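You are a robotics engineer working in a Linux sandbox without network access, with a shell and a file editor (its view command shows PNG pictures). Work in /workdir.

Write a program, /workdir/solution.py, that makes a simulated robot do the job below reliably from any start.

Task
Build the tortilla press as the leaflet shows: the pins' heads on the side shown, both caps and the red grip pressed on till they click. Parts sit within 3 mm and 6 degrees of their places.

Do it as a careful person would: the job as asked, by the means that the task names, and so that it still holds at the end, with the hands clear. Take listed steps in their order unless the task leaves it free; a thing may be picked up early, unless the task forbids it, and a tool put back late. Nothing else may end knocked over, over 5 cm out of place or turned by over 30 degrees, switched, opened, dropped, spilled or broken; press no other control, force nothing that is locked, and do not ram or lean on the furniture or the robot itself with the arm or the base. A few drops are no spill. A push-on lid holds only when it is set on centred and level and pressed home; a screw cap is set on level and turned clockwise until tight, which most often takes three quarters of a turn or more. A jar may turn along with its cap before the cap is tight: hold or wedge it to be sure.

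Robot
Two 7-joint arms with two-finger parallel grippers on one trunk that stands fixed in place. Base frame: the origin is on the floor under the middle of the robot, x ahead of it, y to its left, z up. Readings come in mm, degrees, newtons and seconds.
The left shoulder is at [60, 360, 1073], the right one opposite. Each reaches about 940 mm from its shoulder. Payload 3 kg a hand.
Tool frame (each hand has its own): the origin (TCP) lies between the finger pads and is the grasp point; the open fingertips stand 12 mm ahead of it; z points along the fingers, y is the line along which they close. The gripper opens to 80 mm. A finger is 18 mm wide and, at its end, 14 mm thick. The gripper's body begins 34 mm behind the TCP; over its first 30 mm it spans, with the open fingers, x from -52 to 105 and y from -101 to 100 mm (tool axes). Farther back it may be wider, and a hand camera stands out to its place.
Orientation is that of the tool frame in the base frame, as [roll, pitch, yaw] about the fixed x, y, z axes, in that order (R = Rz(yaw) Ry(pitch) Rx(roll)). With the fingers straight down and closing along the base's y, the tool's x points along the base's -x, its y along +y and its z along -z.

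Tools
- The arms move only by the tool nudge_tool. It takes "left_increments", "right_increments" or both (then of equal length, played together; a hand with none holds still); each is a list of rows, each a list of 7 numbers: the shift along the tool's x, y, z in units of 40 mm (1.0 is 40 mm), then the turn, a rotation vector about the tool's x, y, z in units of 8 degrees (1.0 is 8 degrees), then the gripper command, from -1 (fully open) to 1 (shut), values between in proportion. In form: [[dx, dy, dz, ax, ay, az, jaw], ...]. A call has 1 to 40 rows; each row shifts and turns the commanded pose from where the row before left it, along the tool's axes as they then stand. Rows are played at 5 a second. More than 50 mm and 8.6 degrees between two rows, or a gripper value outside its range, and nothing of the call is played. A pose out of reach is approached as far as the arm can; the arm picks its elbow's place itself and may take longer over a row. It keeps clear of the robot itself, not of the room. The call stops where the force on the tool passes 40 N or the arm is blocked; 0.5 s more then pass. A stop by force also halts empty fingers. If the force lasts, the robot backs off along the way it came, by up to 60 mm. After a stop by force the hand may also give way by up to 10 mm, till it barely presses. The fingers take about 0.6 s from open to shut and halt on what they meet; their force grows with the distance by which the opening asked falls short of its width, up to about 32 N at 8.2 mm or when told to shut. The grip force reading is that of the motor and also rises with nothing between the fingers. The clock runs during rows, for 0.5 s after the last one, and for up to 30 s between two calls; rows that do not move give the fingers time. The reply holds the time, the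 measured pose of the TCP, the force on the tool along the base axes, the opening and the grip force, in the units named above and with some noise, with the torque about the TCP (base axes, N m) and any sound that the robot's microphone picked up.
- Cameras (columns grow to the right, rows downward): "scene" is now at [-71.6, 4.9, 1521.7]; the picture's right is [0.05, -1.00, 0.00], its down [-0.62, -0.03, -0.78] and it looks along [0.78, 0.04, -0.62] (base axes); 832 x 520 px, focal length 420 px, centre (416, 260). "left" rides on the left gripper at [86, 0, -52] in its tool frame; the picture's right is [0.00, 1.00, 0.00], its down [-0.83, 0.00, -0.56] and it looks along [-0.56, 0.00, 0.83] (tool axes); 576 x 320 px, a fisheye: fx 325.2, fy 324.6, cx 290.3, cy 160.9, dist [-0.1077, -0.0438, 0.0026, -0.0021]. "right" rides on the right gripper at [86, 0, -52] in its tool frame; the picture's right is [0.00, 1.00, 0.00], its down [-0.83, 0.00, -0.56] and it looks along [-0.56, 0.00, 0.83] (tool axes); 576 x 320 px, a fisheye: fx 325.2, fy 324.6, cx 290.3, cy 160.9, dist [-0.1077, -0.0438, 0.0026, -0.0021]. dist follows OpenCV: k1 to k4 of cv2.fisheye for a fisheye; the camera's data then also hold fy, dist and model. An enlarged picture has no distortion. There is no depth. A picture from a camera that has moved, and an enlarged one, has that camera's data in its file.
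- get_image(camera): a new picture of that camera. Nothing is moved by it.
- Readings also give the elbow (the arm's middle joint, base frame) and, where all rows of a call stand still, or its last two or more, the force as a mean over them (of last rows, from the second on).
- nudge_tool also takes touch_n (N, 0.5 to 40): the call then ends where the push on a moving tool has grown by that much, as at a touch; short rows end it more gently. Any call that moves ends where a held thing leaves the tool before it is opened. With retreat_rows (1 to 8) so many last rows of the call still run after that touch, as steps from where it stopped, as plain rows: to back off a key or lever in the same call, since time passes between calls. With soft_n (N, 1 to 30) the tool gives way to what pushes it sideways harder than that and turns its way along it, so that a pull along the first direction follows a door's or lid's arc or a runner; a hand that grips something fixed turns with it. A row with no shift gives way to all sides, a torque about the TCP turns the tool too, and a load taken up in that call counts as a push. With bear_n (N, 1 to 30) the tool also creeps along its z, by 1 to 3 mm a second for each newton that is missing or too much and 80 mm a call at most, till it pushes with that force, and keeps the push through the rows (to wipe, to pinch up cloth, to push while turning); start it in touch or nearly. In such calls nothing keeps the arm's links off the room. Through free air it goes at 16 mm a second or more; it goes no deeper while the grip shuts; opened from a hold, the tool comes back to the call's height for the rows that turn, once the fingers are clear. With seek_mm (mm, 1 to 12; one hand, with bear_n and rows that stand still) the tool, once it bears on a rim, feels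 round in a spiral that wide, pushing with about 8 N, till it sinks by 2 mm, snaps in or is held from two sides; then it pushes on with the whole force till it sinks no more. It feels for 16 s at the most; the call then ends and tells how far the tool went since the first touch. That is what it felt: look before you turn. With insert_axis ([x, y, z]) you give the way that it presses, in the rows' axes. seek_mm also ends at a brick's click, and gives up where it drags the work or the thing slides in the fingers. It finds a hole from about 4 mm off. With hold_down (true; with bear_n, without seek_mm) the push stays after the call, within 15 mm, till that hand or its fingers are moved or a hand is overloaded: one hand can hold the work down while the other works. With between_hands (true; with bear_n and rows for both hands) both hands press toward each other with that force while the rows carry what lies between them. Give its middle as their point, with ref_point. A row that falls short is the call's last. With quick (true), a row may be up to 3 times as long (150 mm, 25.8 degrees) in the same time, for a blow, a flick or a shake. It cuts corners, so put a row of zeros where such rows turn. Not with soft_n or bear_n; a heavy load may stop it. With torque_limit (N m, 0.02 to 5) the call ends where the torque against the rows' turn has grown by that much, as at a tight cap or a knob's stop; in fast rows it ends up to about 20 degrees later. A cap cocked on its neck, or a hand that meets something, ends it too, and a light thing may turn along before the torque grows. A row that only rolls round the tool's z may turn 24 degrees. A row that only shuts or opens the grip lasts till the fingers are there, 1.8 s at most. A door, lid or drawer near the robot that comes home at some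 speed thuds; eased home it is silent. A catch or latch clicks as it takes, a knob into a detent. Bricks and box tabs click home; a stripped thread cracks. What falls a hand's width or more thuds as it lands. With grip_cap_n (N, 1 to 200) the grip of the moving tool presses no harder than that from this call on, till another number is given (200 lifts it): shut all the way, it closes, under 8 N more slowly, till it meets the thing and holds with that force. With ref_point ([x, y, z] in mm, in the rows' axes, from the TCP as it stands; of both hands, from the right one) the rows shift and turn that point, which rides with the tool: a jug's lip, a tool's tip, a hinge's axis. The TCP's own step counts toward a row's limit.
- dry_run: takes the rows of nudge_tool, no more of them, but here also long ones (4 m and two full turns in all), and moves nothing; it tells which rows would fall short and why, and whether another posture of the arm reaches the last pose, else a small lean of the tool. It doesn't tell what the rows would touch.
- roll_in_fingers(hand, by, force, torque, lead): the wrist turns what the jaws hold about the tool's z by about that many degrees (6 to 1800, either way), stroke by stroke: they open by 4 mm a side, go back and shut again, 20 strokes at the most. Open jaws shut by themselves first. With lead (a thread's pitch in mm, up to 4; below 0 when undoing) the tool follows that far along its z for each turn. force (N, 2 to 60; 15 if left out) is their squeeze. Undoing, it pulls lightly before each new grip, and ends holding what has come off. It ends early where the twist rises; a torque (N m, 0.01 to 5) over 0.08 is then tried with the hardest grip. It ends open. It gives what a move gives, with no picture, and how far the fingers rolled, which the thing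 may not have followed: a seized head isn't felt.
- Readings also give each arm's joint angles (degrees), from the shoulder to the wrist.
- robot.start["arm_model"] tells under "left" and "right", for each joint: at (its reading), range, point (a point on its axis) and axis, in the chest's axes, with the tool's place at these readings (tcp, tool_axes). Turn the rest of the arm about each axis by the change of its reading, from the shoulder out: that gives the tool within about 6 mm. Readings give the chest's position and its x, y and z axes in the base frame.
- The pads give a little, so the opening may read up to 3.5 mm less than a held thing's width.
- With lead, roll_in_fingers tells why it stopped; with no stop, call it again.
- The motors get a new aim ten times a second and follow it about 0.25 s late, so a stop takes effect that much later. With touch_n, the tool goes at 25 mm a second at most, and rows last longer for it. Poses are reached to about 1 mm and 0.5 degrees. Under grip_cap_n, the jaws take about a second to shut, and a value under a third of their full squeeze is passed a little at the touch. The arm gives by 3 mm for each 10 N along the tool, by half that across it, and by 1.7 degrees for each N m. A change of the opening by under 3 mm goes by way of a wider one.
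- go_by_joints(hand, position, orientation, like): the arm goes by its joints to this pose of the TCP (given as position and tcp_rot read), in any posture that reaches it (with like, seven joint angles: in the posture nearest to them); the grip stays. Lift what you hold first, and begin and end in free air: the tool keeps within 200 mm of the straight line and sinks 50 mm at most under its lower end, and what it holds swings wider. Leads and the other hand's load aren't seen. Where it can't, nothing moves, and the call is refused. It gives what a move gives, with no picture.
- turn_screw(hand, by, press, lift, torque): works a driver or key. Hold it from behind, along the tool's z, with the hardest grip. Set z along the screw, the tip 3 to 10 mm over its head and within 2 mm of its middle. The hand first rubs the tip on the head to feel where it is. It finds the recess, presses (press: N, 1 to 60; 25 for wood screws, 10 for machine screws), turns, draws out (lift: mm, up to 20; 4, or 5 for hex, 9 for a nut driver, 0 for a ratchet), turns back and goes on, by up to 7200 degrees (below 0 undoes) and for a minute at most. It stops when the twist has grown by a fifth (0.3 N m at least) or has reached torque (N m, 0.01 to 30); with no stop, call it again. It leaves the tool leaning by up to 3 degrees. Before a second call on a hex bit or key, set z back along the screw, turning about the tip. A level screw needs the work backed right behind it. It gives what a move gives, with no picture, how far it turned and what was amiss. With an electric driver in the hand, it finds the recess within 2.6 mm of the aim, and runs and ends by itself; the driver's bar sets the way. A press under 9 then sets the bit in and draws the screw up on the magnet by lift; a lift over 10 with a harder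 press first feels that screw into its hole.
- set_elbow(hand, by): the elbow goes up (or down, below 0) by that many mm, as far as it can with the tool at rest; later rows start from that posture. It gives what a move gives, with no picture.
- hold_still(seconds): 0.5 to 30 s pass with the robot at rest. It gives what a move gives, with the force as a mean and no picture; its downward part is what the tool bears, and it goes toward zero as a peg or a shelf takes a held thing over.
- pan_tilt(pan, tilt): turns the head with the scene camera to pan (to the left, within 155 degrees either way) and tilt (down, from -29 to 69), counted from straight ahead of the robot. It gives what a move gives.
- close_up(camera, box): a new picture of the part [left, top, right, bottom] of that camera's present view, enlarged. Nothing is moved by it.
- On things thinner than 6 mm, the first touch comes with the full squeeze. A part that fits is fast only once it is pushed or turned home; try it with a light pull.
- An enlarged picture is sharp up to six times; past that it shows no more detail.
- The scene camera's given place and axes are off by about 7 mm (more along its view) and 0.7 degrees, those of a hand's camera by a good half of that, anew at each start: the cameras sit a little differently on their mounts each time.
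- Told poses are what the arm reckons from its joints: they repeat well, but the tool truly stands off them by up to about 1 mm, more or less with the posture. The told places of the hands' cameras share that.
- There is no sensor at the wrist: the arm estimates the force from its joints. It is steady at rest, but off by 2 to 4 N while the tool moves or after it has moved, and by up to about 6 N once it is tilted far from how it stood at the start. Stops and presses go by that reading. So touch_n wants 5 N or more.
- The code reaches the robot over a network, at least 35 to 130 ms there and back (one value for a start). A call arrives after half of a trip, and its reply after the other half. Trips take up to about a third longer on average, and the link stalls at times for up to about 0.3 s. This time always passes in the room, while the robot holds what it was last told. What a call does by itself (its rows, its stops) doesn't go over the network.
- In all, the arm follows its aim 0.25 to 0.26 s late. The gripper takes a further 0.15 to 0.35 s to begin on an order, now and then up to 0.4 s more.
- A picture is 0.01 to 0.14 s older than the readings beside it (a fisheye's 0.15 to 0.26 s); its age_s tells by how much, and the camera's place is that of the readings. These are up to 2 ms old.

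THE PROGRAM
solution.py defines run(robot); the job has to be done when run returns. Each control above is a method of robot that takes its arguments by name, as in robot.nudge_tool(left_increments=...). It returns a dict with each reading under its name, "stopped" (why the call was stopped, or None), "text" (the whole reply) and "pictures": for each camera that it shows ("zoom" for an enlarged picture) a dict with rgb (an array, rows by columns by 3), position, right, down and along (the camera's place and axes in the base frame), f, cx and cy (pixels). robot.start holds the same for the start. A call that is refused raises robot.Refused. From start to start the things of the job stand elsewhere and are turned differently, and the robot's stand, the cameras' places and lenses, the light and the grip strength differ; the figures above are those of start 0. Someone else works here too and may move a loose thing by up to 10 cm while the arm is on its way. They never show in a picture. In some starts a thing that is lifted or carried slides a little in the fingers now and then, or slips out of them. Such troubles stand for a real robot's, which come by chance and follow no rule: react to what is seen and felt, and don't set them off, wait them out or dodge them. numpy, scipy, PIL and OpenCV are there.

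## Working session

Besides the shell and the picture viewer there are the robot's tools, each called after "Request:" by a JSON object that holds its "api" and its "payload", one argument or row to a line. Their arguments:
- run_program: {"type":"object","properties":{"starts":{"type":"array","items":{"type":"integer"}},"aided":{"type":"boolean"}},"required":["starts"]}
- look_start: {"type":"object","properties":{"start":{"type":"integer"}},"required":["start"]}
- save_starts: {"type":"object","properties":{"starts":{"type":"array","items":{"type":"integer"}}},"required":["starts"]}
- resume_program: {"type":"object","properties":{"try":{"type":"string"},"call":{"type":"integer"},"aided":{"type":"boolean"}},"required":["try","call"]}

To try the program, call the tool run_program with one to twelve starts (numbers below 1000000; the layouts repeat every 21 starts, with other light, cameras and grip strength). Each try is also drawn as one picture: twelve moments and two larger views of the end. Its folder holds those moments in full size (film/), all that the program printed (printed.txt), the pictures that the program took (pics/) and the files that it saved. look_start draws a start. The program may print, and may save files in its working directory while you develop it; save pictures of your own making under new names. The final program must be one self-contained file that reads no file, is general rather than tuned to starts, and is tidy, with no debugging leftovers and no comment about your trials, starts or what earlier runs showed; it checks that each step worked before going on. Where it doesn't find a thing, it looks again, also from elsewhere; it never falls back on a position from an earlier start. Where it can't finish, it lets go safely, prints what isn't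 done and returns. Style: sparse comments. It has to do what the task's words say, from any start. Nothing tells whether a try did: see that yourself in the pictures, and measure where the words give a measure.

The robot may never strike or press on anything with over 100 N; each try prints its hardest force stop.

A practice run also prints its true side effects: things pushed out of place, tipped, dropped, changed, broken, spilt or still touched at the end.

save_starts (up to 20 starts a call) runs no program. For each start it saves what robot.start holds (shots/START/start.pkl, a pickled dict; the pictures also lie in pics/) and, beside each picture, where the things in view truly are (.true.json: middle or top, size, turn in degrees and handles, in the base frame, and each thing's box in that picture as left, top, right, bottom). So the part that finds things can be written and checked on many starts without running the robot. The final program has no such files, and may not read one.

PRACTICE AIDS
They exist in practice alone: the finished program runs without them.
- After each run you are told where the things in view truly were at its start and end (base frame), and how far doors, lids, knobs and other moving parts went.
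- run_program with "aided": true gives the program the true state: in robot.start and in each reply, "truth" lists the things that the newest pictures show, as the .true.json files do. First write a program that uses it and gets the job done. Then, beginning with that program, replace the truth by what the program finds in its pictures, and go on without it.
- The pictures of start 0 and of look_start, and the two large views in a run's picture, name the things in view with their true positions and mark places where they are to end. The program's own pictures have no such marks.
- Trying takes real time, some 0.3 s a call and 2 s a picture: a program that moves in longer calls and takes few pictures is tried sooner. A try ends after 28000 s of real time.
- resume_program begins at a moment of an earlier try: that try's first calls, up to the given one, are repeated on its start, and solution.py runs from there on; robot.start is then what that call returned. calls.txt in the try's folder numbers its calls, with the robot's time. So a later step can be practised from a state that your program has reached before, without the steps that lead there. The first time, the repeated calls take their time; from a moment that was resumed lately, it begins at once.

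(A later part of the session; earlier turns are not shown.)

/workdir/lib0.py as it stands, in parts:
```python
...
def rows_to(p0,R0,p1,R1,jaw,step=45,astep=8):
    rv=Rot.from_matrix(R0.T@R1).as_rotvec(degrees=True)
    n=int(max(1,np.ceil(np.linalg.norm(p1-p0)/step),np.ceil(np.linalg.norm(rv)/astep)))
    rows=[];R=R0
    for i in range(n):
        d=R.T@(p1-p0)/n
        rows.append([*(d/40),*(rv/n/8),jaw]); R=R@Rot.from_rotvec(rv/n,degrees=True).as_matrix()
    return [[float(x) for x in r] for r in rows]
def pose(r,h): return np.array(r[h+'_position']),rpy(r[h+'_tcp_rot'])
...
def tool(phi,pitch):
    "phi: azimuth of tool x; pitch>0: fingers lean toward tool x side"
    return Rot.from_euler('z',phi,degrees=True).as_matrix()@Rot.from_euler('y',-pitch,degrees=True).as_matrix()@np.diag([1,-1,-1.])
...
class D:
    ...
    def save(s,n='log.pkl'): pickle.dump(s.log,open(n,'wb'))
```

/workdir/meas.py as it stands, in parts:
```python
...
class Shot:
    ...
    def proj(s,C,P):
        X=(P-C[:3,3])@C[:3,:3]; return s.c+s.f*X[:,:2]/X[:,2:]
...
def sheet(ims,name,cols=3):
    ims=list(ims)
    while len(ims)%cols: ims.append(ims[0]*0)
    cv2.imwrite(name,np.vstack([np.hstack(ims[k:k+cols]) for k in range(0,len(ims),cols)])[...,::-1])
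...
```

View /workdir/pics/a.png

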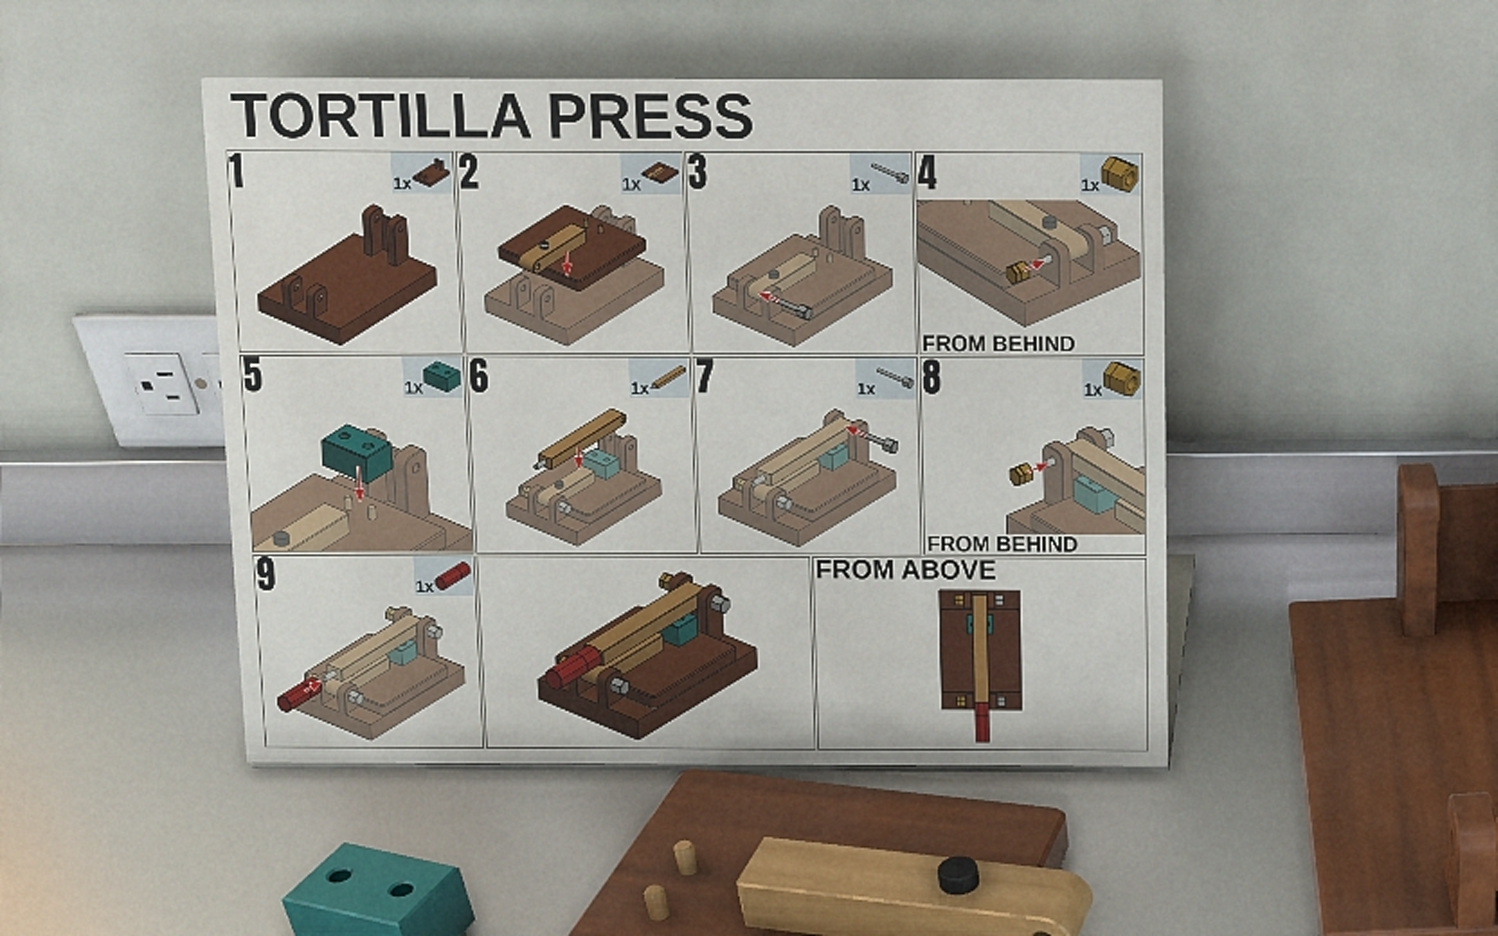

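View /workdir/pics/mont0.png

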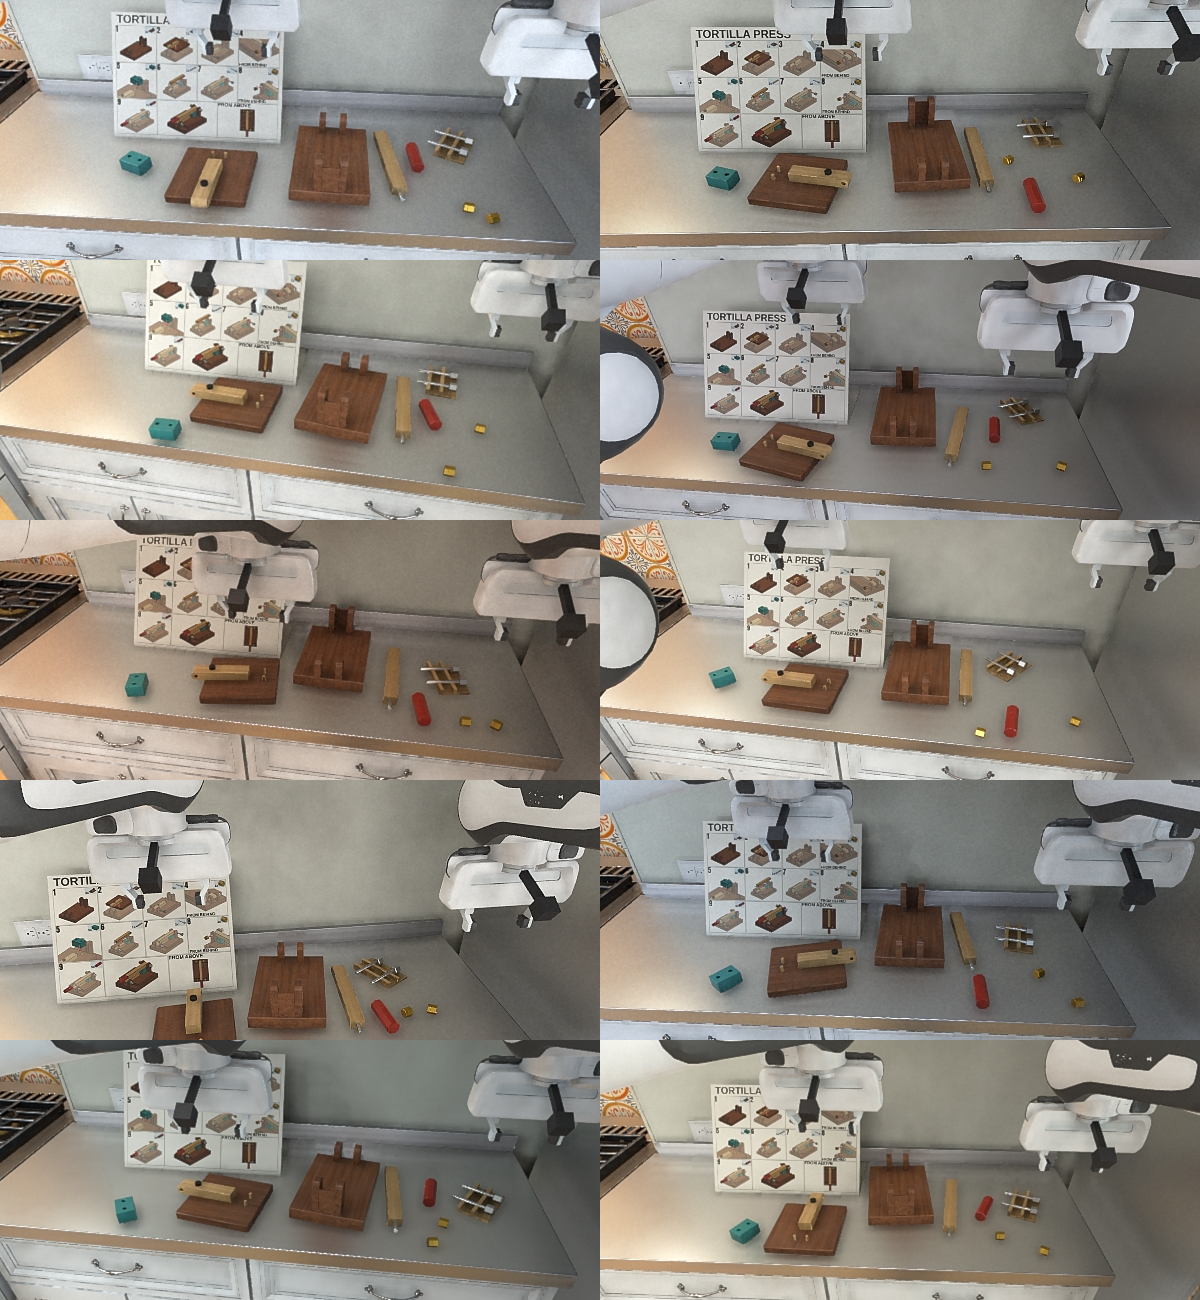

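```bash
cd /workdir; cat m3.py; python3 - <<'E'
import json,glob,pickle
for s in range(20):
    T=json.load(open(glob.glob(f'shots/{s}/pics/*scene*.true.json')[0]))['things']
    d=pickle.load(open(f'shots/{s}/start.pkl','rb'))
    print(s,' '.join(f"{t['name'].split()[-1]}({t['centre'][0]:.0f},{t['centre'][1]:.0f},{t['yaw']:.0f})" for t in T), d['left_position'],d['right_position'],d['head pan, tilt'])
E
```

```text
import meas
from meas import *
from scipy.optimize import least_squares
def mk(z,cam):
    s=Shot(z,cam); s.img=cv2.GaussianBlur(s.rgb.astype(np.float32)/100,(0,0),0.9); s.dT=np.eye(4); return s
# start 0 again, in plain intensities, with the counter height free through the bottom edges
L=pickle.load(open('runs/006_start0/log.pkl','rb'))+pickle.load(open('runs/005_start0/log.pkl','rb'))
shots=[mk(l['zoom'],l['hand']) for l in L]
objs,cal,dT=pickle.load(open('m2.pkl','rb'))
for s,d in zip(shots,dT): s.dT=d
objs['plate']['m'].p.update(ac=1,bc=1,dc=1); objs['base']['m'].p.update(wx0=116.5,wx1=122,wz=92)
use=[(6,'block'),(7,'block'),(8,'block'),(20,'grip'),(21,'grip'),(22,'grip'),(26,'cap'),(27,'cap'),(38,'cap'),(39,'cap')]
use+=[(i,'plate') for i in range(6)]+[(i,'base') for i in (9,10,11,12,13,14,15,34,35)]+[(i,'lever') for i in (16,17,18,19)]+[(i,'pin') for i in (23,24,25,36,37)]
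objs['block']['m'].p.update(h=30,x=20,y=28); objs['grip']['m'].p.update(f=28,l=42.5); objs['cap']['m'].p.update(f=19,l=10); objs['lever']['m'].p.update(h=22,w=16,tip=-127); objs['base']['m'].p.update(tz=110);objs['plate']['m'].p.update(bz=50)
fix={'block':'h x y','grip':'f l','cap':'f l','lever':'h w tip','base':'tz','plate':'bz','pin':''}
f2={k:[q for q in o['m'].p if q not in fix[k].split()] for k,o in objs.items()}
print(np.round(solve(objs,shots,cal,use,f2,[.5,.4,.3,.25,.2,.2]),2)); print({k:v6(c) for k,c in cal.items()})
for k,o in objs.items(): print(k,v6(o['T']),{a:round(float(b),1) for a,b in o['m'].p.items()})
pickle.dump((objs,cal),open('m3.pkl','wb'))
L=pickle.load(open('runs/008_start1/log.pkl','rb')); shots=[mk(l['zoom'],l['hand']) for l in L]
cal={'left':np.eye(4),'right':np.eye(4),'scene':np.eye(4)}
objs['block']['T']=flat(659,390,-19); objs['plate']['T']=flat(650,199,79); objs['grip']['T']=flat(593,-301,-1); objs['pin']['T']=flat(820,-381,93)
import copy; objs['pin2']=copy.deepcopy(objs['pin']); objs['pin2']['T']=flat(876,-379,93)
def m_rest(p): return [prism(rect(p['x0'],p['x1'],-p['y'],p['y']),0,p['h'],'z'),prism(rect(p['a0'],p['a1'],-p['y'],p['y']),p['h']-1,p['z'],'z'),prism(rect(p['b0'],p['x1'],-p['y'],p['y']),p['h']-1,p['z'],'z')]
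objs['rest']=dict(m=Model(m_rest,dict(x0=-50,x1=24,y=56,h=5,a0=-16,a1=-8,b0=16,z=16),2),T=flat(848,-380,93))
use=[(i,'block') for i in (13,14,15)]+[(16,'plate'),(17,'plate')]+[(i,'grip') for i in (18,19,20)]+[(i,n) for i in (21,22) for n in ('pin','pin2')]
print(np.round(solve(objs,shots,cal,use,{},[5,4,3,2,1,.5,.3]),2)); print({k:v6(c) for k,c in cal.items()})
use+=[(21,'rest'),(22,'rest'),(23,'rest')]
solve(objs,shots,cal,use,{},[2,1]); print(np.round(solve(objs,shots,cal,use,{'rest':'x0 y h a0 a1 b0 z'.split()},[2,1.5,1,.5,.3]),2)); print({k:v6(c) for k,c in cal.items()})
print({a:round(float(b),1) for a,b in objs['rest']['m'].p.items()},[v6(np.linalg.inv(objs['rest']['T'])@objs[n]['T']) for n in ('pin','pin2')])
ims=[draw(shots[i],cal,objs,['rest']) for i in (21,23)]
# finger edges
def segs(p,w,g):
    hx,xo,t,z0,z1,t2=p; y=w/2
    S=[[[xo+hx,y+t,z0+1],[xo+hx,y+t,z1-3]],[[xo+hx,y+2,z1],[xo+hx,y+t-1,z1]],[[xo-hx,y+1,z0],[xo-hx,y+t2-1,z0]],[[xo+hx,y+2,z0],[xo+hx,y+t-1,z0]],[[xo+hx-1,y+t2,z0],[xo-hx+1,y+t2,z0]]]
    S=np.array(S)*[1,g,1]; return np.concatenate([np.linspace(a,b,10) for a,b in S]),np.repeat(S[:,1]-S[:,0],10,0)
for hand,idx in (('left',range(1,7)),('right',range(7,13))):
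    p=np.array([9,0,8.5,-6.5,9.3,7.5])
    for r in (30,20,10,5,3):
        ob=[]
        for k,i in enumerate(idx):
            sh=shots[i]; C=np.linalg.inv(frame(*L[i]['pose']))@sh.T@cal[hand]; g=(-1,1)[k%2]
            P,t=segs(p,L[i]['w'],g); u=sh.proj(C,P); t=sh.proj(C,P+t*1e-3)-u; t/=np.linalg.norm(t,axis=1,keepdims=True); n=t[:,::-1]*[1,-1]
            off,S=sh.peaks(u,n,r); b=(np.minimum(S,.2)*np.exp(-.5*(off/r*2)**2)).argmax(1); ob.append((sh,C,L[i]['w'],g,u+n*off[np.arange(len(b)),b][:,None],n))
        f=lambda p: np.concatenate([((sh.proj(C,segs(p,w,g)[0])-u)*n).sum(1) for sh,C,w,g,u,n in ob])
        p=least_squares(f,p,loss='cauchy').x
    print(hand,np.round(p,2),np.round(np.median(f(p).reshape(6,5,10),2),1).tolist(),v6(np.linalg.inv(frame(*L[i]['pose']))@sh.T))
    for sh,C,w,g,u,n in (ob[0],ob[5]):
        im=sh.rgb.copy()
        for q in sh.proj(C,segs(p,w,g)[0]): cv2.circle(im,tuple(np.round(q).astype(int)),2,(0,255,0),-1)
        ims.append(im)
sheet([cv2.resize(i,(400,400),interpolation=cv2.INTER_AREA) for i in ims],'pics/a.png',3)
sh=shots[26]
def hit(u,z):
    d=sh.T[:3,:3]@np.r_[(np.array(u)-sh.c)/sh.f,1]; return np.round(sh.T[:3,3]+d*(z-sh.T[2,3])/d[2])
print('leaflet',hit([113,43],1180),hit([646,45],1180),hit([136,424],916),hit([650,426],916),hit([663,309],916))
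for u in ([126,85],[636,85],[146,415],[636,416],[141,307],[134,196]):
    a=hit([113,43],1180); b=hit([646,45],1180); c=hit([136,424],916); n=np.cross(b-a,c-a); d=sh.T[:3,:3]@np.r_[(np.array(u)-sh.c)/sh.f,1]; X=sh.T[:3,3]+d*((a-sh.T[:3,3])@n)/(d@n); print(u,np.round(X))
for i in range(1,13): print(np.round((np.linalg.inv(frame(*L[i]['pose']))@shots[i].T)[:3,3],2),end=' ')
print(np.round((np.linalg.inv(frame(*L[i]['pose']))@shots[i].T)[:3,:3],4))
for s in range(0,20,4):
    d=pickle.load(open(f'shots/{s}/start.pkl','rb'))
    for h in ('left','right'):
        M=np.linalg.inv(frame(d[h+'_position'],Rot.from_euler('xyz',d[h+'_tcp_rot'],degrees=True).as_matrix()))@Shot(d['pictures'][h],h).T
        print(s,h,np.round(M[:3,3],1),np.round(M[:3,2],4),d['pictures'][h]['f'],d['pictures'][h]['cx'],d['pictures'][h]['cy'])
0 base(703,-32,178) plate(627,227,-2) block(666,412,157) lever(718,-171,-174) pin(788,-319,62) pin(838,-345,62) grip(742,-232,-178) cap(580,-319,-16) cap(551,-361,18) leaflet(882,303,-90) [571.7, 138.1, 1253.3] [447.4, -304.8, 1252.7] [3.1, 38.4]
1 base(746,-76,4) plate(650,199,79) block(659,390,-19) lever(735,-205,-179) pin(820,-381,93) pin(876,-379,93) grip(593,-301,179) cap(725,-276,31) cap(655,-422,27) [555.6, 72.1, 1266.9] [517.5, -371.0, 1257.5] [-0.8, 38.1]
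2 base(725,70,173) plate(674,335,-94) block(544,447,-178) lever(727,-71,180) pin(838,-155,83) pin(893,-162,83) grip(710,-132,-164) cap(684,-242,-15) cap(535,-163,-6) rest(864,-172,-97) leaflet(879,410,-90) [547.1, 264.4, 1236.1] [641.0, -239.9, 1182.9] [10.6, 39.9]
3 base(797,83,2) plate(619,351,76) block(634,540,178) lever(726,-62,171) pin(833,-253,114) pin(884,-231,114) grip(751,-163,175) cap(609,-130,4) cap(623,-309,-26) leaflet(846,453,-90) [628.7, 241.2, 1268.8] [459.8, -154.7, 1263.6] [5.5, 37.7]
4 base(829,72,-3) plate(694,302,-82) block(630,529,-74) lever(770,-76,177) pin(760,-205,101) pin(815,-194,101) grip(649,-138,-174) cap(628,-231,0) cap(626,-295,-34) rest(790,-213,-79) [535.9, 190.3, 1194.7] [541.4, -258.0, 1190.2] [8.8, 37.1]
5 base(752,78,1) plate(645,376,-92) block(645,601,-135) lever(754,-52,179) pin(811,-146,50) pin(854,-182,50) grip(584,-158,171) cap(540,-86,-16) cap(609,-309,-29) leaflet(861,392,-89) rest(824,-174,-130) [612.0, 308.5, 1265.6] [613.3, -297.4, 1262.2] [8.2, 38.6]
6 base(750,-76,172) plate(652,139,-176) block(588,373,-147) lever(709,-210,-180) pin(778,-322,123) pin(825,-292,123) grip(626,-275,-171) cap(637,-330,17) cap(639,-389,-29) leaflet(879,260,-90) rest(809,-318,-57) [561.2, 124.2, 1263.3] [500.7, -396.9, 1215.8] [-7.4, 30.7]
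7 base(796,15,-1) plate(657,247,104) block(595,437,-129) lever(791,-124,-174) pin(783,-258,78) pin(838,-269,78) grip(582,-146,180) cap(657,-294,26) cap(561,-354,10) leaflet(879,360,-90) [593.0, 217.8, 1237.9] [464.6, -270.1, 1228.0] [2.8, 37.0]
8 base(766,23,171) plate(696,296,-99) block(624,499,-60) lever(759,-110,-180) pin(751,-293,58) pin(798,-322,58) grip(784,-199,171) cap(608,-186,5) cap(675,-217,-21) rest(767,-319,-122) [521.7, 228.7, 1206.4] [582.9, -280.4, 1195.0] [7.2, 37.0]
9 base(781,39,-175) plate(641,262,178) block(600,415,62) lever(736,-105,175) pin(733,-290,69) pin(785,-310,69) grip(725,-195,156) cap(619,-220,-1) cap(570,-316,-30) rest(754,-312,-111) [529.4, 158.0, 1251.1] [516.6, -287.3, 1190.6] [2.7, 37.5]
10 base(760,12,-1) plate(642,262,11) block(595,560,10) lever(738,-133,179) pin(734,-286,52) pin(778,-320,52) grip(586,-199,-167) cap(622,-255,-34) cap(561,-321,13) rest(748,-314,-128) leaflet(879,360,-90) [592.4, 253.9, 1266.6] [523.5, -267.5, 1239.9] [7.7, 38.2]
11 base(698,74,170) plate(657,393,76) block(676,585,-136) lever(709,-60,180) pin(835,-153,116) pin(885,-128,116) grip(706,-154,-153) cap(754,-224,19) cap(657,-281,33) rest(866,-153,-64) [449.3, 251.3, 1253.0] [543.1, -234.8, 1183.4] [8.4, 36.6]
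12 base(756,135,-7) plate(650,454,-98) block(614,660,48) lever(740,-16,172) pin(855,-113,80) pin(910,-123,80) grip(645,-93,-165) cap(724,-218,32) cap(679,-285,-20) leaflet(876,466,-88) rest(881,-132,-100) [584.3, 348.9, 1190.7] [662.5, -199.3, 1209.5] [12.4, 37.5]
13 base(822,-22,-6) plate(765,238,-96) block(740,470,-12) lever(798,-172,177) pin(783,-332,104) pin(837,-318,104) grip(690,-240,-166) cap(647,-299,-22) cap(691,-409,10) rest(813,-338,-76) leaflet(979,310,-90) [620.0, 184.7, 1182.7] [586.5, -359.4, 1259.3] [1.5, 35.2]
14 base(775,21,178) plate(605,257,99) block(669,453,-158) lever(797,-135,179) pin(745,-284,52) pin(789,-318,52) grip(572,-123,-179) cap(637,-165,14) cap(631,-339,37) rest(758,-312,-128) [467.9, 129.4, 1250.9] [559.2, -301.4, 1194.3] [5.1, 38.1]
15 base(755,22,5) plate(644,267,-69) block(664,503,-172) lever(759,-127,179) pin(720,-308,102) pin(774,-296,102) grip(617,-197,165) cap(621,-260,-35) cap(573,-279,-6) rest(750,-315,-78) leaflet(885,365,-89) [630.7, 240.6, 1190.2] [591.7, -340.2, 1201.6] [3.8, 37.6]
16 base(841,-30,2) plate(616,301,-50) block(554,101,-108) lever(769,-169,178) pin(790,-333,92) pin(846,-331,92) grip(708,-234,-167) cap(585,-290,-28) cap(635,-345,16) [555.6, 67.8, 1257.0] [456.2, -336.0, 1235.0] [5.3, 37.5]
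17 base(811,135,-2) plate(616,406,-79) block(708,676,-100) lever(775,-26,176) pin(803,-201,94) pin(859,-197,94) grip(738,-112,166) cap(589,-54,-25) cap(606,-107,18) rest(832,-212,-86) [487.3, 312.2, 1185.3] [621.2, -210.9, 1261.7] [14.0, 38.3]
18 base(808,-21,-6) plate(650,270,169) block(704,480,-26) lever(728,-166,177) pin(719,-369,127) pin(763,-335,127) grip(595,-254,-178) cap(611,-298,-18) cap(629,-417,-10) leaflet(879,310,-90) rest(749,-363,-53) [605.6, 176.5, 1187.4] [484.4, -343.6, 1237.0] [2.4, 38.0]
19 base(768,24,3) plate(643,291,-89) block(641,530,-176) lever(714,-117,175) pin(830,-298,98) pin(885,-290,98) grip(707,-221,155) cap(542,-250,34) cap(619,-281,-12) rest(860,-308,-82) [493.7, 209.2, 1252.1] [551.8, -289.4, 1199.9] [10.5, 40.7]
```

```bash
cd /workdir; cat lib0.py > solution.py; cat >> solution.py <<'E'
def run(robot):
    import os
    print(os.getcwd(), os.listdir('.')[:20], os.path.exists('/workdir/meas.py'))
    d=D(robot)
    rows={}
    for h,P in (('left',[400,480,1270]),('right',[400,-290,1270])):
        rows[h]=(pose(d.r,h),np.array(P,float))
    L=rows_to(*rows['left'][0],rows['left'][1],tool(180,0),-1); R=rows_to(*rows['right'][0],rows['right'][1],tool(180,0),-1)
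    n=max(len(L),len(R))+2; z=[0,0,0,0,0,0,-1]
    d.r=robot.nudge_tool(left_increments=L+[z]*(n-len(L)),right_increments=R+[z]*(n-len(R)))
    d.r=robot.pan_tilt(pan=7,tilt=36)
    def zoom(cam,box,tag):
        z=robot.close_up(camera=cam,box=[int(b) for b in box])['pictures']['zoom']
        d.log.append(dict(tag=tag,hand=cam,zoom=z,box=box,r={k:v for k,v in d.r.items() if k!='pictures'}))
    c=robot.get_image(camera='scene')['pictures']['scene']; d.log.append(dict(tag='scene',hand='scene',zoom=c))
    for i,y in enumerate((650,100,-400)):
        v=int(proj(c,[690,y,935])[1]); u=24+240*i
        zoom('scene',[u,v-85,u+272,v+85],'tile')
    q=proj(c,[860,300,1000]); zoom('scene',[q[0]-88,q[1]-55,q[0]+88,q[1]+55],'leaflet')
    d.r=robot.hold_still(seconds=.5)
    for h in ('left','right'):
        for g in (-1,1):
            u=290+g*146; zoom(h,[u-55,230,u+55,320],'finger')
    d.r=robot.nudge_tool(left_increments=[[0,0,0,0,0,0,-.5]]*7,right_increments=[[0,0,0,0,0,0,-.5]]*7)
    d.r=robot.nudge_tool(left_increments=[[0,0,0,0,0,0,.6]]*9,right_increments=[[0,0,0,0,0,0,.6]]*9)
    for h in ('left','right'): zoom(h,[215,200,365,320],'fingers')
    d.save()
E
```

```text
(no output)
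```

Request:
{"api": "run_program", "payload": {
  "starts": [0,1,2,3,4,5,6,7,8,9]
}}

```text
start 0: the program ran to its end; ended at 12 s after 16 calls; force stops 0; side effects: none; picture: runs/009_start0/film.png
truly, at the start (base frame, mm): press base middle [703.0, -32.0, 970.0], turned 178.0 degrees; top plate middle [627.0, 227.0, 940.0], turned -2.0 degrees; pressure block middle [666.0, 412.0, 930.0], turned 157.0 degrees; press lever middle [718.0, -171.0, 926.0], turned -174.0 degrees; pivot pin middle [788.0, -319.0, 930.0], turned 62.0 degrees; pivot pin middle [838.0, -345.0, 930.0], turned 62.0 degrees; lever grip middle [742.0, -232.0, 929.0], turned -178.0 degrees; pin cap middle [580.0, -319.0, 924.0], turned -16.0 degrees; pin cap middle [551.0, -361.0, 924.0], turned 18.0 degrees; tortilla press leaflet middle [882.0, 303.0, 1048.0], turned -90.0 degrees
truly, at the end (base frame, mm): press base middle [703.0, -32.0, 970.0], turned 178.0 degrees; top plate middle [627.0, 227.0, 940.0], turned -2.0 degrees; pressure block middle [666.0, 412.0, 930.0], turned 157.0 degrees; press lever middle [718.0, -171.0, 926.0], turned -174.0 degrees; pivot pin middle [788.0, -319.0, 930.0], turned 62.0 degrees; pivot pin middle [838.0, -345.0, 930.0], turned 62.0 degrees; lever grip middle [742.0, -232.0, 929.0], turned -178.0 degrees; pin cap middle [580.0, -319.0, 924.0], turned -16.0 degrees; pin cap middle [551.0, -361.0, 924.0], turned 18.0 degrees
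/workdir/runs/009_start0 ['.link', 'solution.py', 'printed.txt', 'pics'] True

start 1: the program ran to its end; ended at 12 s after 16 calls; force stops 0; side effects: none; picture: runs/009_start1/film.png
truly, at the start (base frame, mm): press base middle [746.0, -76.0, 970.0], turned 4.0 degrees; top plate middle [650.0, 199.0, 940.0], turned 79.0 degrees; pressure block middle [659.0, 390.0, 930.0], turned -19.0 degrees; press lever middle [735.0, -205.0, 926.0], turned -179.0 degrees; pivot pin middle [820.0, -381.0, 930.0], turned 93.0 degrees; pivot pin middle [876.0, -379.0, 930.0], turned 93.0 degrees; lever grip middle [593.0, -301.0, 929.0], turned 179.0 degrees; pin cap middle [725.0, -276.0, 924.0], turned 31.0 degrees; pin cap middle [655.0, -422.0, 924.0], turned 27.0 degrees
truly, at the end (base frame, mm): press base middle [746.0, -76.0, 970.0], turned 4.0 degrees; top plate middle [650.0, 199.0, 940.0], turned 79.0 degrees; pressure block middle [659.0, 390.0, 930.0], turned -19.0 degrees; press lever middle [735.0, -205.0, 926.0], turned -179.0 degrees; pivot pin middle [820.0, -381.0, 930.0], turned 93.0 degrees; pivot pin middle [876.0, -379.0, 930.0], turned 93.0 degrees; lever grip middle [593.0, -301.0, 929.0], turned 179.0 degrees; pin cap middle [725.0, -276.0, 924.0], turned 31.0 degrees; pin cap middle [655.0, -422.0, 924.0], turned 27.0 degrees
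/workdir/runs/009_start1 ['.link', 'solution.py', 'printed.txt', 'pics'] True

start 2: the program ran to its end; ended at 10 s after 16 calls; force stops 0; side effects: none; picture: runs/009_start2/film.png
truly, at the start (base frame, mm): press base middle [725.0, 70.0, 970.0], turned 173.0 degrees; top plate middle [674.0, 335.0, 940.0], turned -94.0 degrees; pressure block middle [544.0, 447.0, 930.0], turned -178.0 degrees; press lever middle [727.0, -71.0, 926.0], turned 180.0 degrees; pivot pin middle [838.0, -155.0, 930.0], turned 83.0 degrees; pivot pin middle [893.0, -162.0, 930.0], turned 83.0 degrees; lever grip middle [710.0, -132.0, 929.0], turned -164.0 degrees; pin cap middle [684.0, -242.0, 924.0], turned -15.0 degrees; pin cap middle [535.0, -163.0, 924.0], turned -6.0 degrees; pin rest middle [864.0, -172.0, 923.0], turned -97.0 degrees; tortilla press leaflet middle [879.0, 410.0, 1048.0], turned -90.0 degrees
truly, at the end (base frame, mm): press base middle [725.0, 70.0, 970.0], turned 173.0 degrees; top plate middle [674.0, 335.0, 940.0], turned -94.0 degrees; pressure block middle [544.0, 447.0, 930.0], turned -178.0 degrees; press lever middle [727.0, -71.0, 926.0], turned 180.0 degrees; pivot pin middle [838.0, -155.0, 930.0], turned 83.0 degrees; pivot pin middle [893.0, -162.0, 930.0], turned 83.0 degrees; lever grip middle [710.0, -132.0, 929.0], turned -164.0 degrees; pin cap middle [684.0, -242.0, 924.0], turned -15.0 degrees; pin cap middle [535.0, -163.0, 924.0], turned -6.0 degrees
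/workdir/runs/009_start2 ['.link', 'solution.py', 'printed.txt', 'pics'] True

start 3: the program ran to its end; ended at 12 s after 16 calls; force stops 0; side effects: none; picture: runs/009_start3/film.png
truly, at the start (base frame, mm): press base middle [797.0, 83.0, 970.0], turned 2.0 degrees; top plate middle [619.0, 351.0, 940.0], turned 76.0 degrees; pressure block middle [634.0, 540.0, 930.0], turned 178.0 degrees; press lever middle [726.0, -62.0, 926.0], turned 171.0 degrees; pivot pin middle [833.0, -253.0, 930.0], turned 114.0 degrees; pivot pin middle [884.0, -231.0, 930.0], turned 114.0 degrees; lever grip middle [751.0, -163.0, 929.0], turned 175.0 degrees; pin cap middle [609.0, -130.0, 924.0], turned 4.0 degrees; pin cap middle [623.0, -309.0, 924.0], turned -26.0 degrees; tortilla press leaflet middle [846.0, 453.0, 1048.0], turned -90.0 degrees
truly, at the end (base frame, mm): press base middle [797.0, 83.0, 970.0], turned 2.0 degrees; top plate middle [619.0, 351.0, 940.0], turned 76.0 degrees; pressure block middle [634.0, 540.0, 930.0], turned 178.0 degrees; press lever middle [726.0, -62.0, 926.0], turned 171.0 degrees; pivot pin middle [833.0, -253.0, 930.0], turned 114.0 degrees; pivot pin middle [884.0, -231.0, 930.0], turned 114.0 degrees; lever grip middle [751.0, -163.0, 929.0], turned 175.0 degrees; pin cap middle [609.0, -130.0, 924.0], turned 4.0 degrees; pin cap middle [623.0, -309.0, 924.0], turned -26.0 degrees
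/workdir/runs/009_start3 ['.link', 'solution.py', 'printed.txt', 'pics'] True

start 4: the program ran to its end; ended at 11 s after 16 calls; force stops 0; side effects: none; picture: runs/009_start4/film.png
truly, at the start (base frame, mm): press base middle [829.0, 72.0, 970.0], turned -3.0 degrees; top plate middle [694.0, 302.0, 940.0], turned -82.0 degrees; pressure block middle [630.0, 529.0, 930.0], turned -74.0 degrees; press lever middle [770.0, -76.0, 926.0], turned 177.0 degrees; pivot pin middle [760.0, -205.0, 930.0], turned 101.0 degrees; pivot pin middle [815.0, -194.0, 930.0], turned 101.0 degrees; lever grip middle [649.0, -138.0, 929.0], turned -174.0 degrees; pin cap middle [628.0, -231.0, 924.0], turned 0.0 degrees; pin cap middle [626.0, -295.0, 924.0], turned -34.0 degrees; pin rest middle [790.0, -213.0, 923.0], turned -79.0 degrees
truly, at the end (base frame, mm): press base middle [829.0, 72.0, 970.0], turned -3.0 degrees; top plate middle [694.0, 302.0, 940.0], turned -82.0 degrees; pressure block middle [630.0, 529.0, 930.0], turned -74.0 degrees; press lever middle [770.0, -76.0, 926.0], turned 177.0 degrees; pivot pin middle [760.0, -205.0, 930.0], turned 101.0 degrees; pivot pin middle [815.0, -194.0, 930.0], turned 101.0 degrees; lever grip middle [649.0, -138.0, 929.0], turned -174.0 degrees; pin cap middle [628.0, -231.0, 924.0], turned 0.0 degrees; pin cap middle [626.0, -295.0, 924.0], turned -34.0 degrees
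/workdir/runs/009_start4 ['.link', 'solution.py', 'printed.txt', 'pics'] True

start 5: the program ran to its end; ended at 11 s after 16 calls; force stops 0; side effects: none; picture: runs/009_start5/film.png
truly, at the start (base frame, mm): press base middle [752.0, 78.0, 970.0], turned 1.0 degrees; top plate middle [645.0, 376.0, 940.0], turned -92.0 degrees; pressure block middle [645.0, 601.0, 930.0], turned -135.0 degrees; press lever middle [754.0, -52.0, 926.0], turned 179.0 degrees; pivot pin middle [811.0, -146.0, 930.0], turned 50.0 degrees; pivot pin middle [854.0, -182.0, 930.0], turned 50.0 degrees; lever grip middle [584.0, -158.0, 929.0], turned 171.0 degrees; pin cap middle [540.0, -86.0, 924.0], turned -16.0 degrees; pin cap middle [609.0, -309.0, 924.0], turned -29.0 degrees; tortilla press leaflet middle [861.0, 392.0, 1048.0], turned -89.0 degrees; pin rest middle [824.0, -174.0, 923.0], turned -130.0 degrees
truly, at the end (base frame, mm): press base middle [752.0, 78.0, 970.0], turned 1.0 degrees; top plate middle [645.0, 376.0, 940.0], turned -92.0 degrees; pressure block middle [645.0, 601.0, 930.0], turned -135.0 degrees; press lever middle [754.0, -52.0, 926.0], turned 179.0 degrees; pivot pin middle [811.0, -146.0, 930.0], turned 50.0 degrees; pivot pin middle [854.0, -182.0, 930.0], turned 50.0 degrees; lever grip middle [584.0, -158.0, 929.0], turned 171.0 degrees; pin cap middle [540.0, -86.0, 924.0], turned -16.0 degrees; pin cap middle [609.0, -309.0, 924.0], turned -29.0 degrees
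/workdir/runs/009_start5 ['.link', 'solution.py', 'printed.txt', 'pics'] True

start 6: the program ran to its end; ended at 11 s after 16 calls; force stops 0; side effects: none; picture: runs/009_start6/film.png
truly, at the start (base frame, mm): press base middle [750.0, -76.0, 970.0], turned 172.0 degrees; top plate middle [652.0, 139.0, 940.0], turned -176.0 degrees; pressure block middle [588.0, 373.0, 930.0], turned -147.0 degrees; press lever middle [709.0, -210.0, 926.0], turned -180.0 degrees; pivot pin middle [778.0, -322.0, 930.0], turned 123.0 degrees; pivot pin middle [825.0, -292.0, 930.0], turned 123.0 degrees; lever grip middle [626.0, -275.0, 929.0], turned -171.0 degrees; pin cap middle [637.0, -330.0, 924.0], turned 17.0 degrees; pin cap middle [639.0, -389.0, 924.0], turned -29.0 degrees; tortilla press leaflet middle [879.0, 260.0, 1048.0], turned -90.0 degrees; pin rest middle [809.0, -318.0, 923.0], turned -57.0 degrees
truly, at the end (base frame, mm): press base middle [750.0, -76.0, 970.0], turned 172.0 degrees; top plate middle [652.0, 139.0, 940.0], turned -176.0 degrees; pressure block middle [588.0, 373.0, 930.0], turned -147.0 degrees; press lever middle [709.0, -210.0, 926.0], turned -180.0 degrees; pivot pin middle [778.0, -322.0, 930.0], turned 123.0 degrees; pivot pin middle [825.0, -292.0, 930.0], turned 123.0 degrees; lever grip middle [626.0, -275.0, 929.0], turned -171.0 degrees; pin cap middle [637.0, -330.0, 924.0], turned 17.0 degrees; pin cap middle [639.0, -389.0, 924.0], turned -29.0 degrees
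/workdir/runs/009_start6 ['.link', 'solution.py', 'printed.txt', 'pics'] True

start 7: the program ran to its end; ended at 12 s after 16 calls; force stops 0; side effects: none; picture: runs/009_start7/film.png
truly, at the start (base frame, mm): press base middle [796.0, 15.0, 970.0], turned -1.0 degrees; top plate middle [657.0, 247.0, 940.0], turned 104.0 degrees; pressure block middle [595.0, 437.0, 930.0], turned -129.0 degrees; press lever middle [791.0, -124.0, 926.0], turned -174.0 degrees; pivot pin middle [783.0, -258.0, 930.0], turned 78.0 degrees; pivot pin middle [838.0, -269.0, 930.0], turned 78.0 degrees; lever grip middle [582.0, -146.0, 929.0], turned 180.0 degrees; pin cap middle [657.0, -294.0, 924.0], turned 26.0 degrees; pin cap middle [561.0, -354.0, 924.0], turned 10.0 degrees; tortilla press leaflet middle [879.0, 360.0, 1048.0], turned -90.0 degrees
truly, at the end (base frame, mm): press base middle [796.0, 15.0, 970.0], turned -1.0 degrees; top plate middle [657.0, 247.0, 940.0], turned 104.0 degrees; pressure block middle [595.0, 437.0, 930.0], turned -129.0 degrees; press lever middle [791.0, -124.0, 926.0], turned -174.0 degrees; pivot pin middle [783.0, -258.0, 930.0], turned 78.0 degrees; pivot pin middle [838.0, -269.0, 930.0], turned 78.0 degrees; lever grip middle [582.0, -146.0, 929.0], turned 180.0 degrees; pin cap middle [657.0, -294.0, 924.0], turned 26.0 degrees; pin cap middle [561.0, -354.0, 924.0], turned 10.0 degrees
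/workdir/runs/009_start7 ['.link', 'solution.py', 'printed.txt', 'pics'] True

start 8: the program ran to its end; ended at 10 s after 16 calls; force stops 0; side effects: none; picture: runs/009_start8/film.png
truly, at the start (base frame, mm): press base middle [766.0, 23.0, 970.0], turned 171.0 degrees; top plate middle [696.0, 296.0, 940.0], turned -99.0 degrees; pressure block middle [624.0, 499.0, 930.0], turned -60.0 degrees; press lever middle [759.0, -110.0, 926.0], turned -180.0 degrees; pivot pin middle [751.0, -293.0, 930.0], turned 58.0 degrees; pivot pin middle [798.0, -322.0, 930.0], turned 58.0 degrees; lever grip middle [784.0, -199.0, 929.0], turned 171.0 degrees; pin cap middle [608.0, -186.0, 924.0], turned 5.0 degrees; pin cap middle [675.0, -217.0, 924.0], turned -21.0 degrees; pin rest middle [767.0, -319.0, 923.0], turned -122.0 degrees
truly, at the end (base frame, mm): press base middle [766.0, 23.0, 970.0], turned 171.0 degrees; top plate middle [696.0, 296.0, 940.0], turned -99.0 degrees; pressure block middle [624.0, 499.0, 930.0], turned -60.0 degrees; press lever middle [759.0, -110.0, 926.0], turned -180.0 degrees; pivot pin middle [751.0, -293.0, 930.0], turned 58.0 degrees; pivot pin middle [798.0, -322.0, 930.0], turned 58.0 degrees; lever grip middle [784.0, -199.0, 929.0], turned 171.0 degrees; pin cap middle [608.0, -186.0, 924.0], turned 5.0 degrees; pin cap middle [675.0, -217.0, 924.0], turned -21.0 degrees
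/workdir/runs/009_start8 ['.link', 'solution.py', 'printed.txt', 'pics'] True

start 9: the program ran to its end; ended at 11 s after 16 calls; force stops 0; side effects: none; picture: runs/009_start9/film.png
truly, at the start (base frame, mm): press base middle [781.0, 39.0, 970.0], turned -175.0 degrees; top plate middle [641.0, 262.0, 940.0], turned 178.0 degrees; pressure block middle [600.0, 415.0, 930.0], turned 62.0 degrees; press lever middle [736.0, -105.0, 926.0], turned 175.0 degrees; pivot pin middle [733.0, -290.0, 930.0], turned 69.0 degrees; pivot pin middle [785.0, -310.0, 930.0], turned 69.0 degrees; lever grip middle [725.0, -195.0, 929.0], turned 156.0 degrees; pin cap middle [619.0, -220.0, 924.0], turned -1.0 degrees; pin cap middle [570.0, -316.0, 924.0], turned -30.0 degrees; pin rest middle [754.0, -312.0, 923.0], turned -111.0 degrees
truly, at the end (base frame, mm): press base middle [781.0, 39.0, 970.0], turned -175.0 degrees; top plate middle [641.0, 262.0, 940.0], turned 178.0 degrees; pressure block middle [600.0, 415.0, 930.0], turned 62.0 degrees; press lever middle [736.0, -105.0, 926.0], turned 175.0 degrees; pivot pin middle [733.0, -290.0, 930.0], turned 69.0 degrees; pivot pin middle [785.0, -310.0, 930.0], turned 69.0 degrees; lever grip middle [725.0, -195.0, 929.0], turned 156.0 degrees; pin cap middle [619.0, -220.0, 924.0], turned -1.0 degrees; pin cap middle [570.0, -316.0, 924.0], turned -30.0 degrees
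/workdir/runs/009_start9 ['.link', 'solution.py', 'printed.txt', 'pics'] True
```

```bash
cd /workdir; ls runs | tail -12; python3 - <<'E'
import pickle,cv2,numpy as np
from meas import sheet
ims=[]
for s in range(10):
    L=pickle.load(open(f'runs/009_start{s}/log.pkl','rb'))
    ims.append(cv2.resize(L[4]['zoom']['rgb'],None,fx=.55,fy=.55,interpolation=cv2.INTER_AREA))
sheet(ims,'pics/a.png',4)
L=pickle.load(open(f'runs/009_start4/log.pkl','rb'))
print([(l['tag'],l['zoom']['rgb'].shape,l['zoom']['f'],l['zoom']['cx'],l['zoom']['cy'],l.get('box')) for l in L])
sheet([l['zoom']['rgb'] for l in L[:4]],'pics/b.png',2)
sheet([l['zoom']['rgb'] for l in L[5:]],'pics/c.png',3)
E
```

```text
007_start0
008_start1
009_start0
009_start1
009_start2
009_start3
009_start4
009_start5
009_start6
009_start7
009_start8
009_start9
[('scene', (520, 832, 3), 404.8, 416.0, 260.0, None), ('tile', (520, 832, 3), 1238.1, 1199.1, 275.3, [24, 170, 296, 340]), ('tile', (520, 832, 3), 1238.1, 464.9, 226.4, [264, 186, 536, 356]), ('tile', (520, 832, 3), 1238.1, -269.2, 174.4, [504, 203, 776, 373]), ('leaflet', (520, 832, 3), 1913.4, 723.3, 505.8, [np.float64(263.72247032197777), np.float64(153.58162293034763), np.float64(439.72247032197777), np.float64(263.58162293034763)]), ('finger', (576, 576, 3), 861.4, 832.0, -138.9, [89, 230, 199, 320]), ('finger', (576, 576, 3), 865.9, -255.9, -139.9, [381, 230, 491, 320]), ('finger', (576, 576, 3), 861.4, 832.0, -138.9, [89, 230, 199, 320]), ('finger', (576, 576, 3), 865.9, -255.9, -139.9, [381, 230, 491, 320]), ('fingers', (576, 576, 3), 1071.4, 289.2, -83.2, [215, 200, 365, 320]), ('fingers', (576, 576, 3), 1071.4, 289.2, -83.2, [215, 200, 365, 320])]
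```

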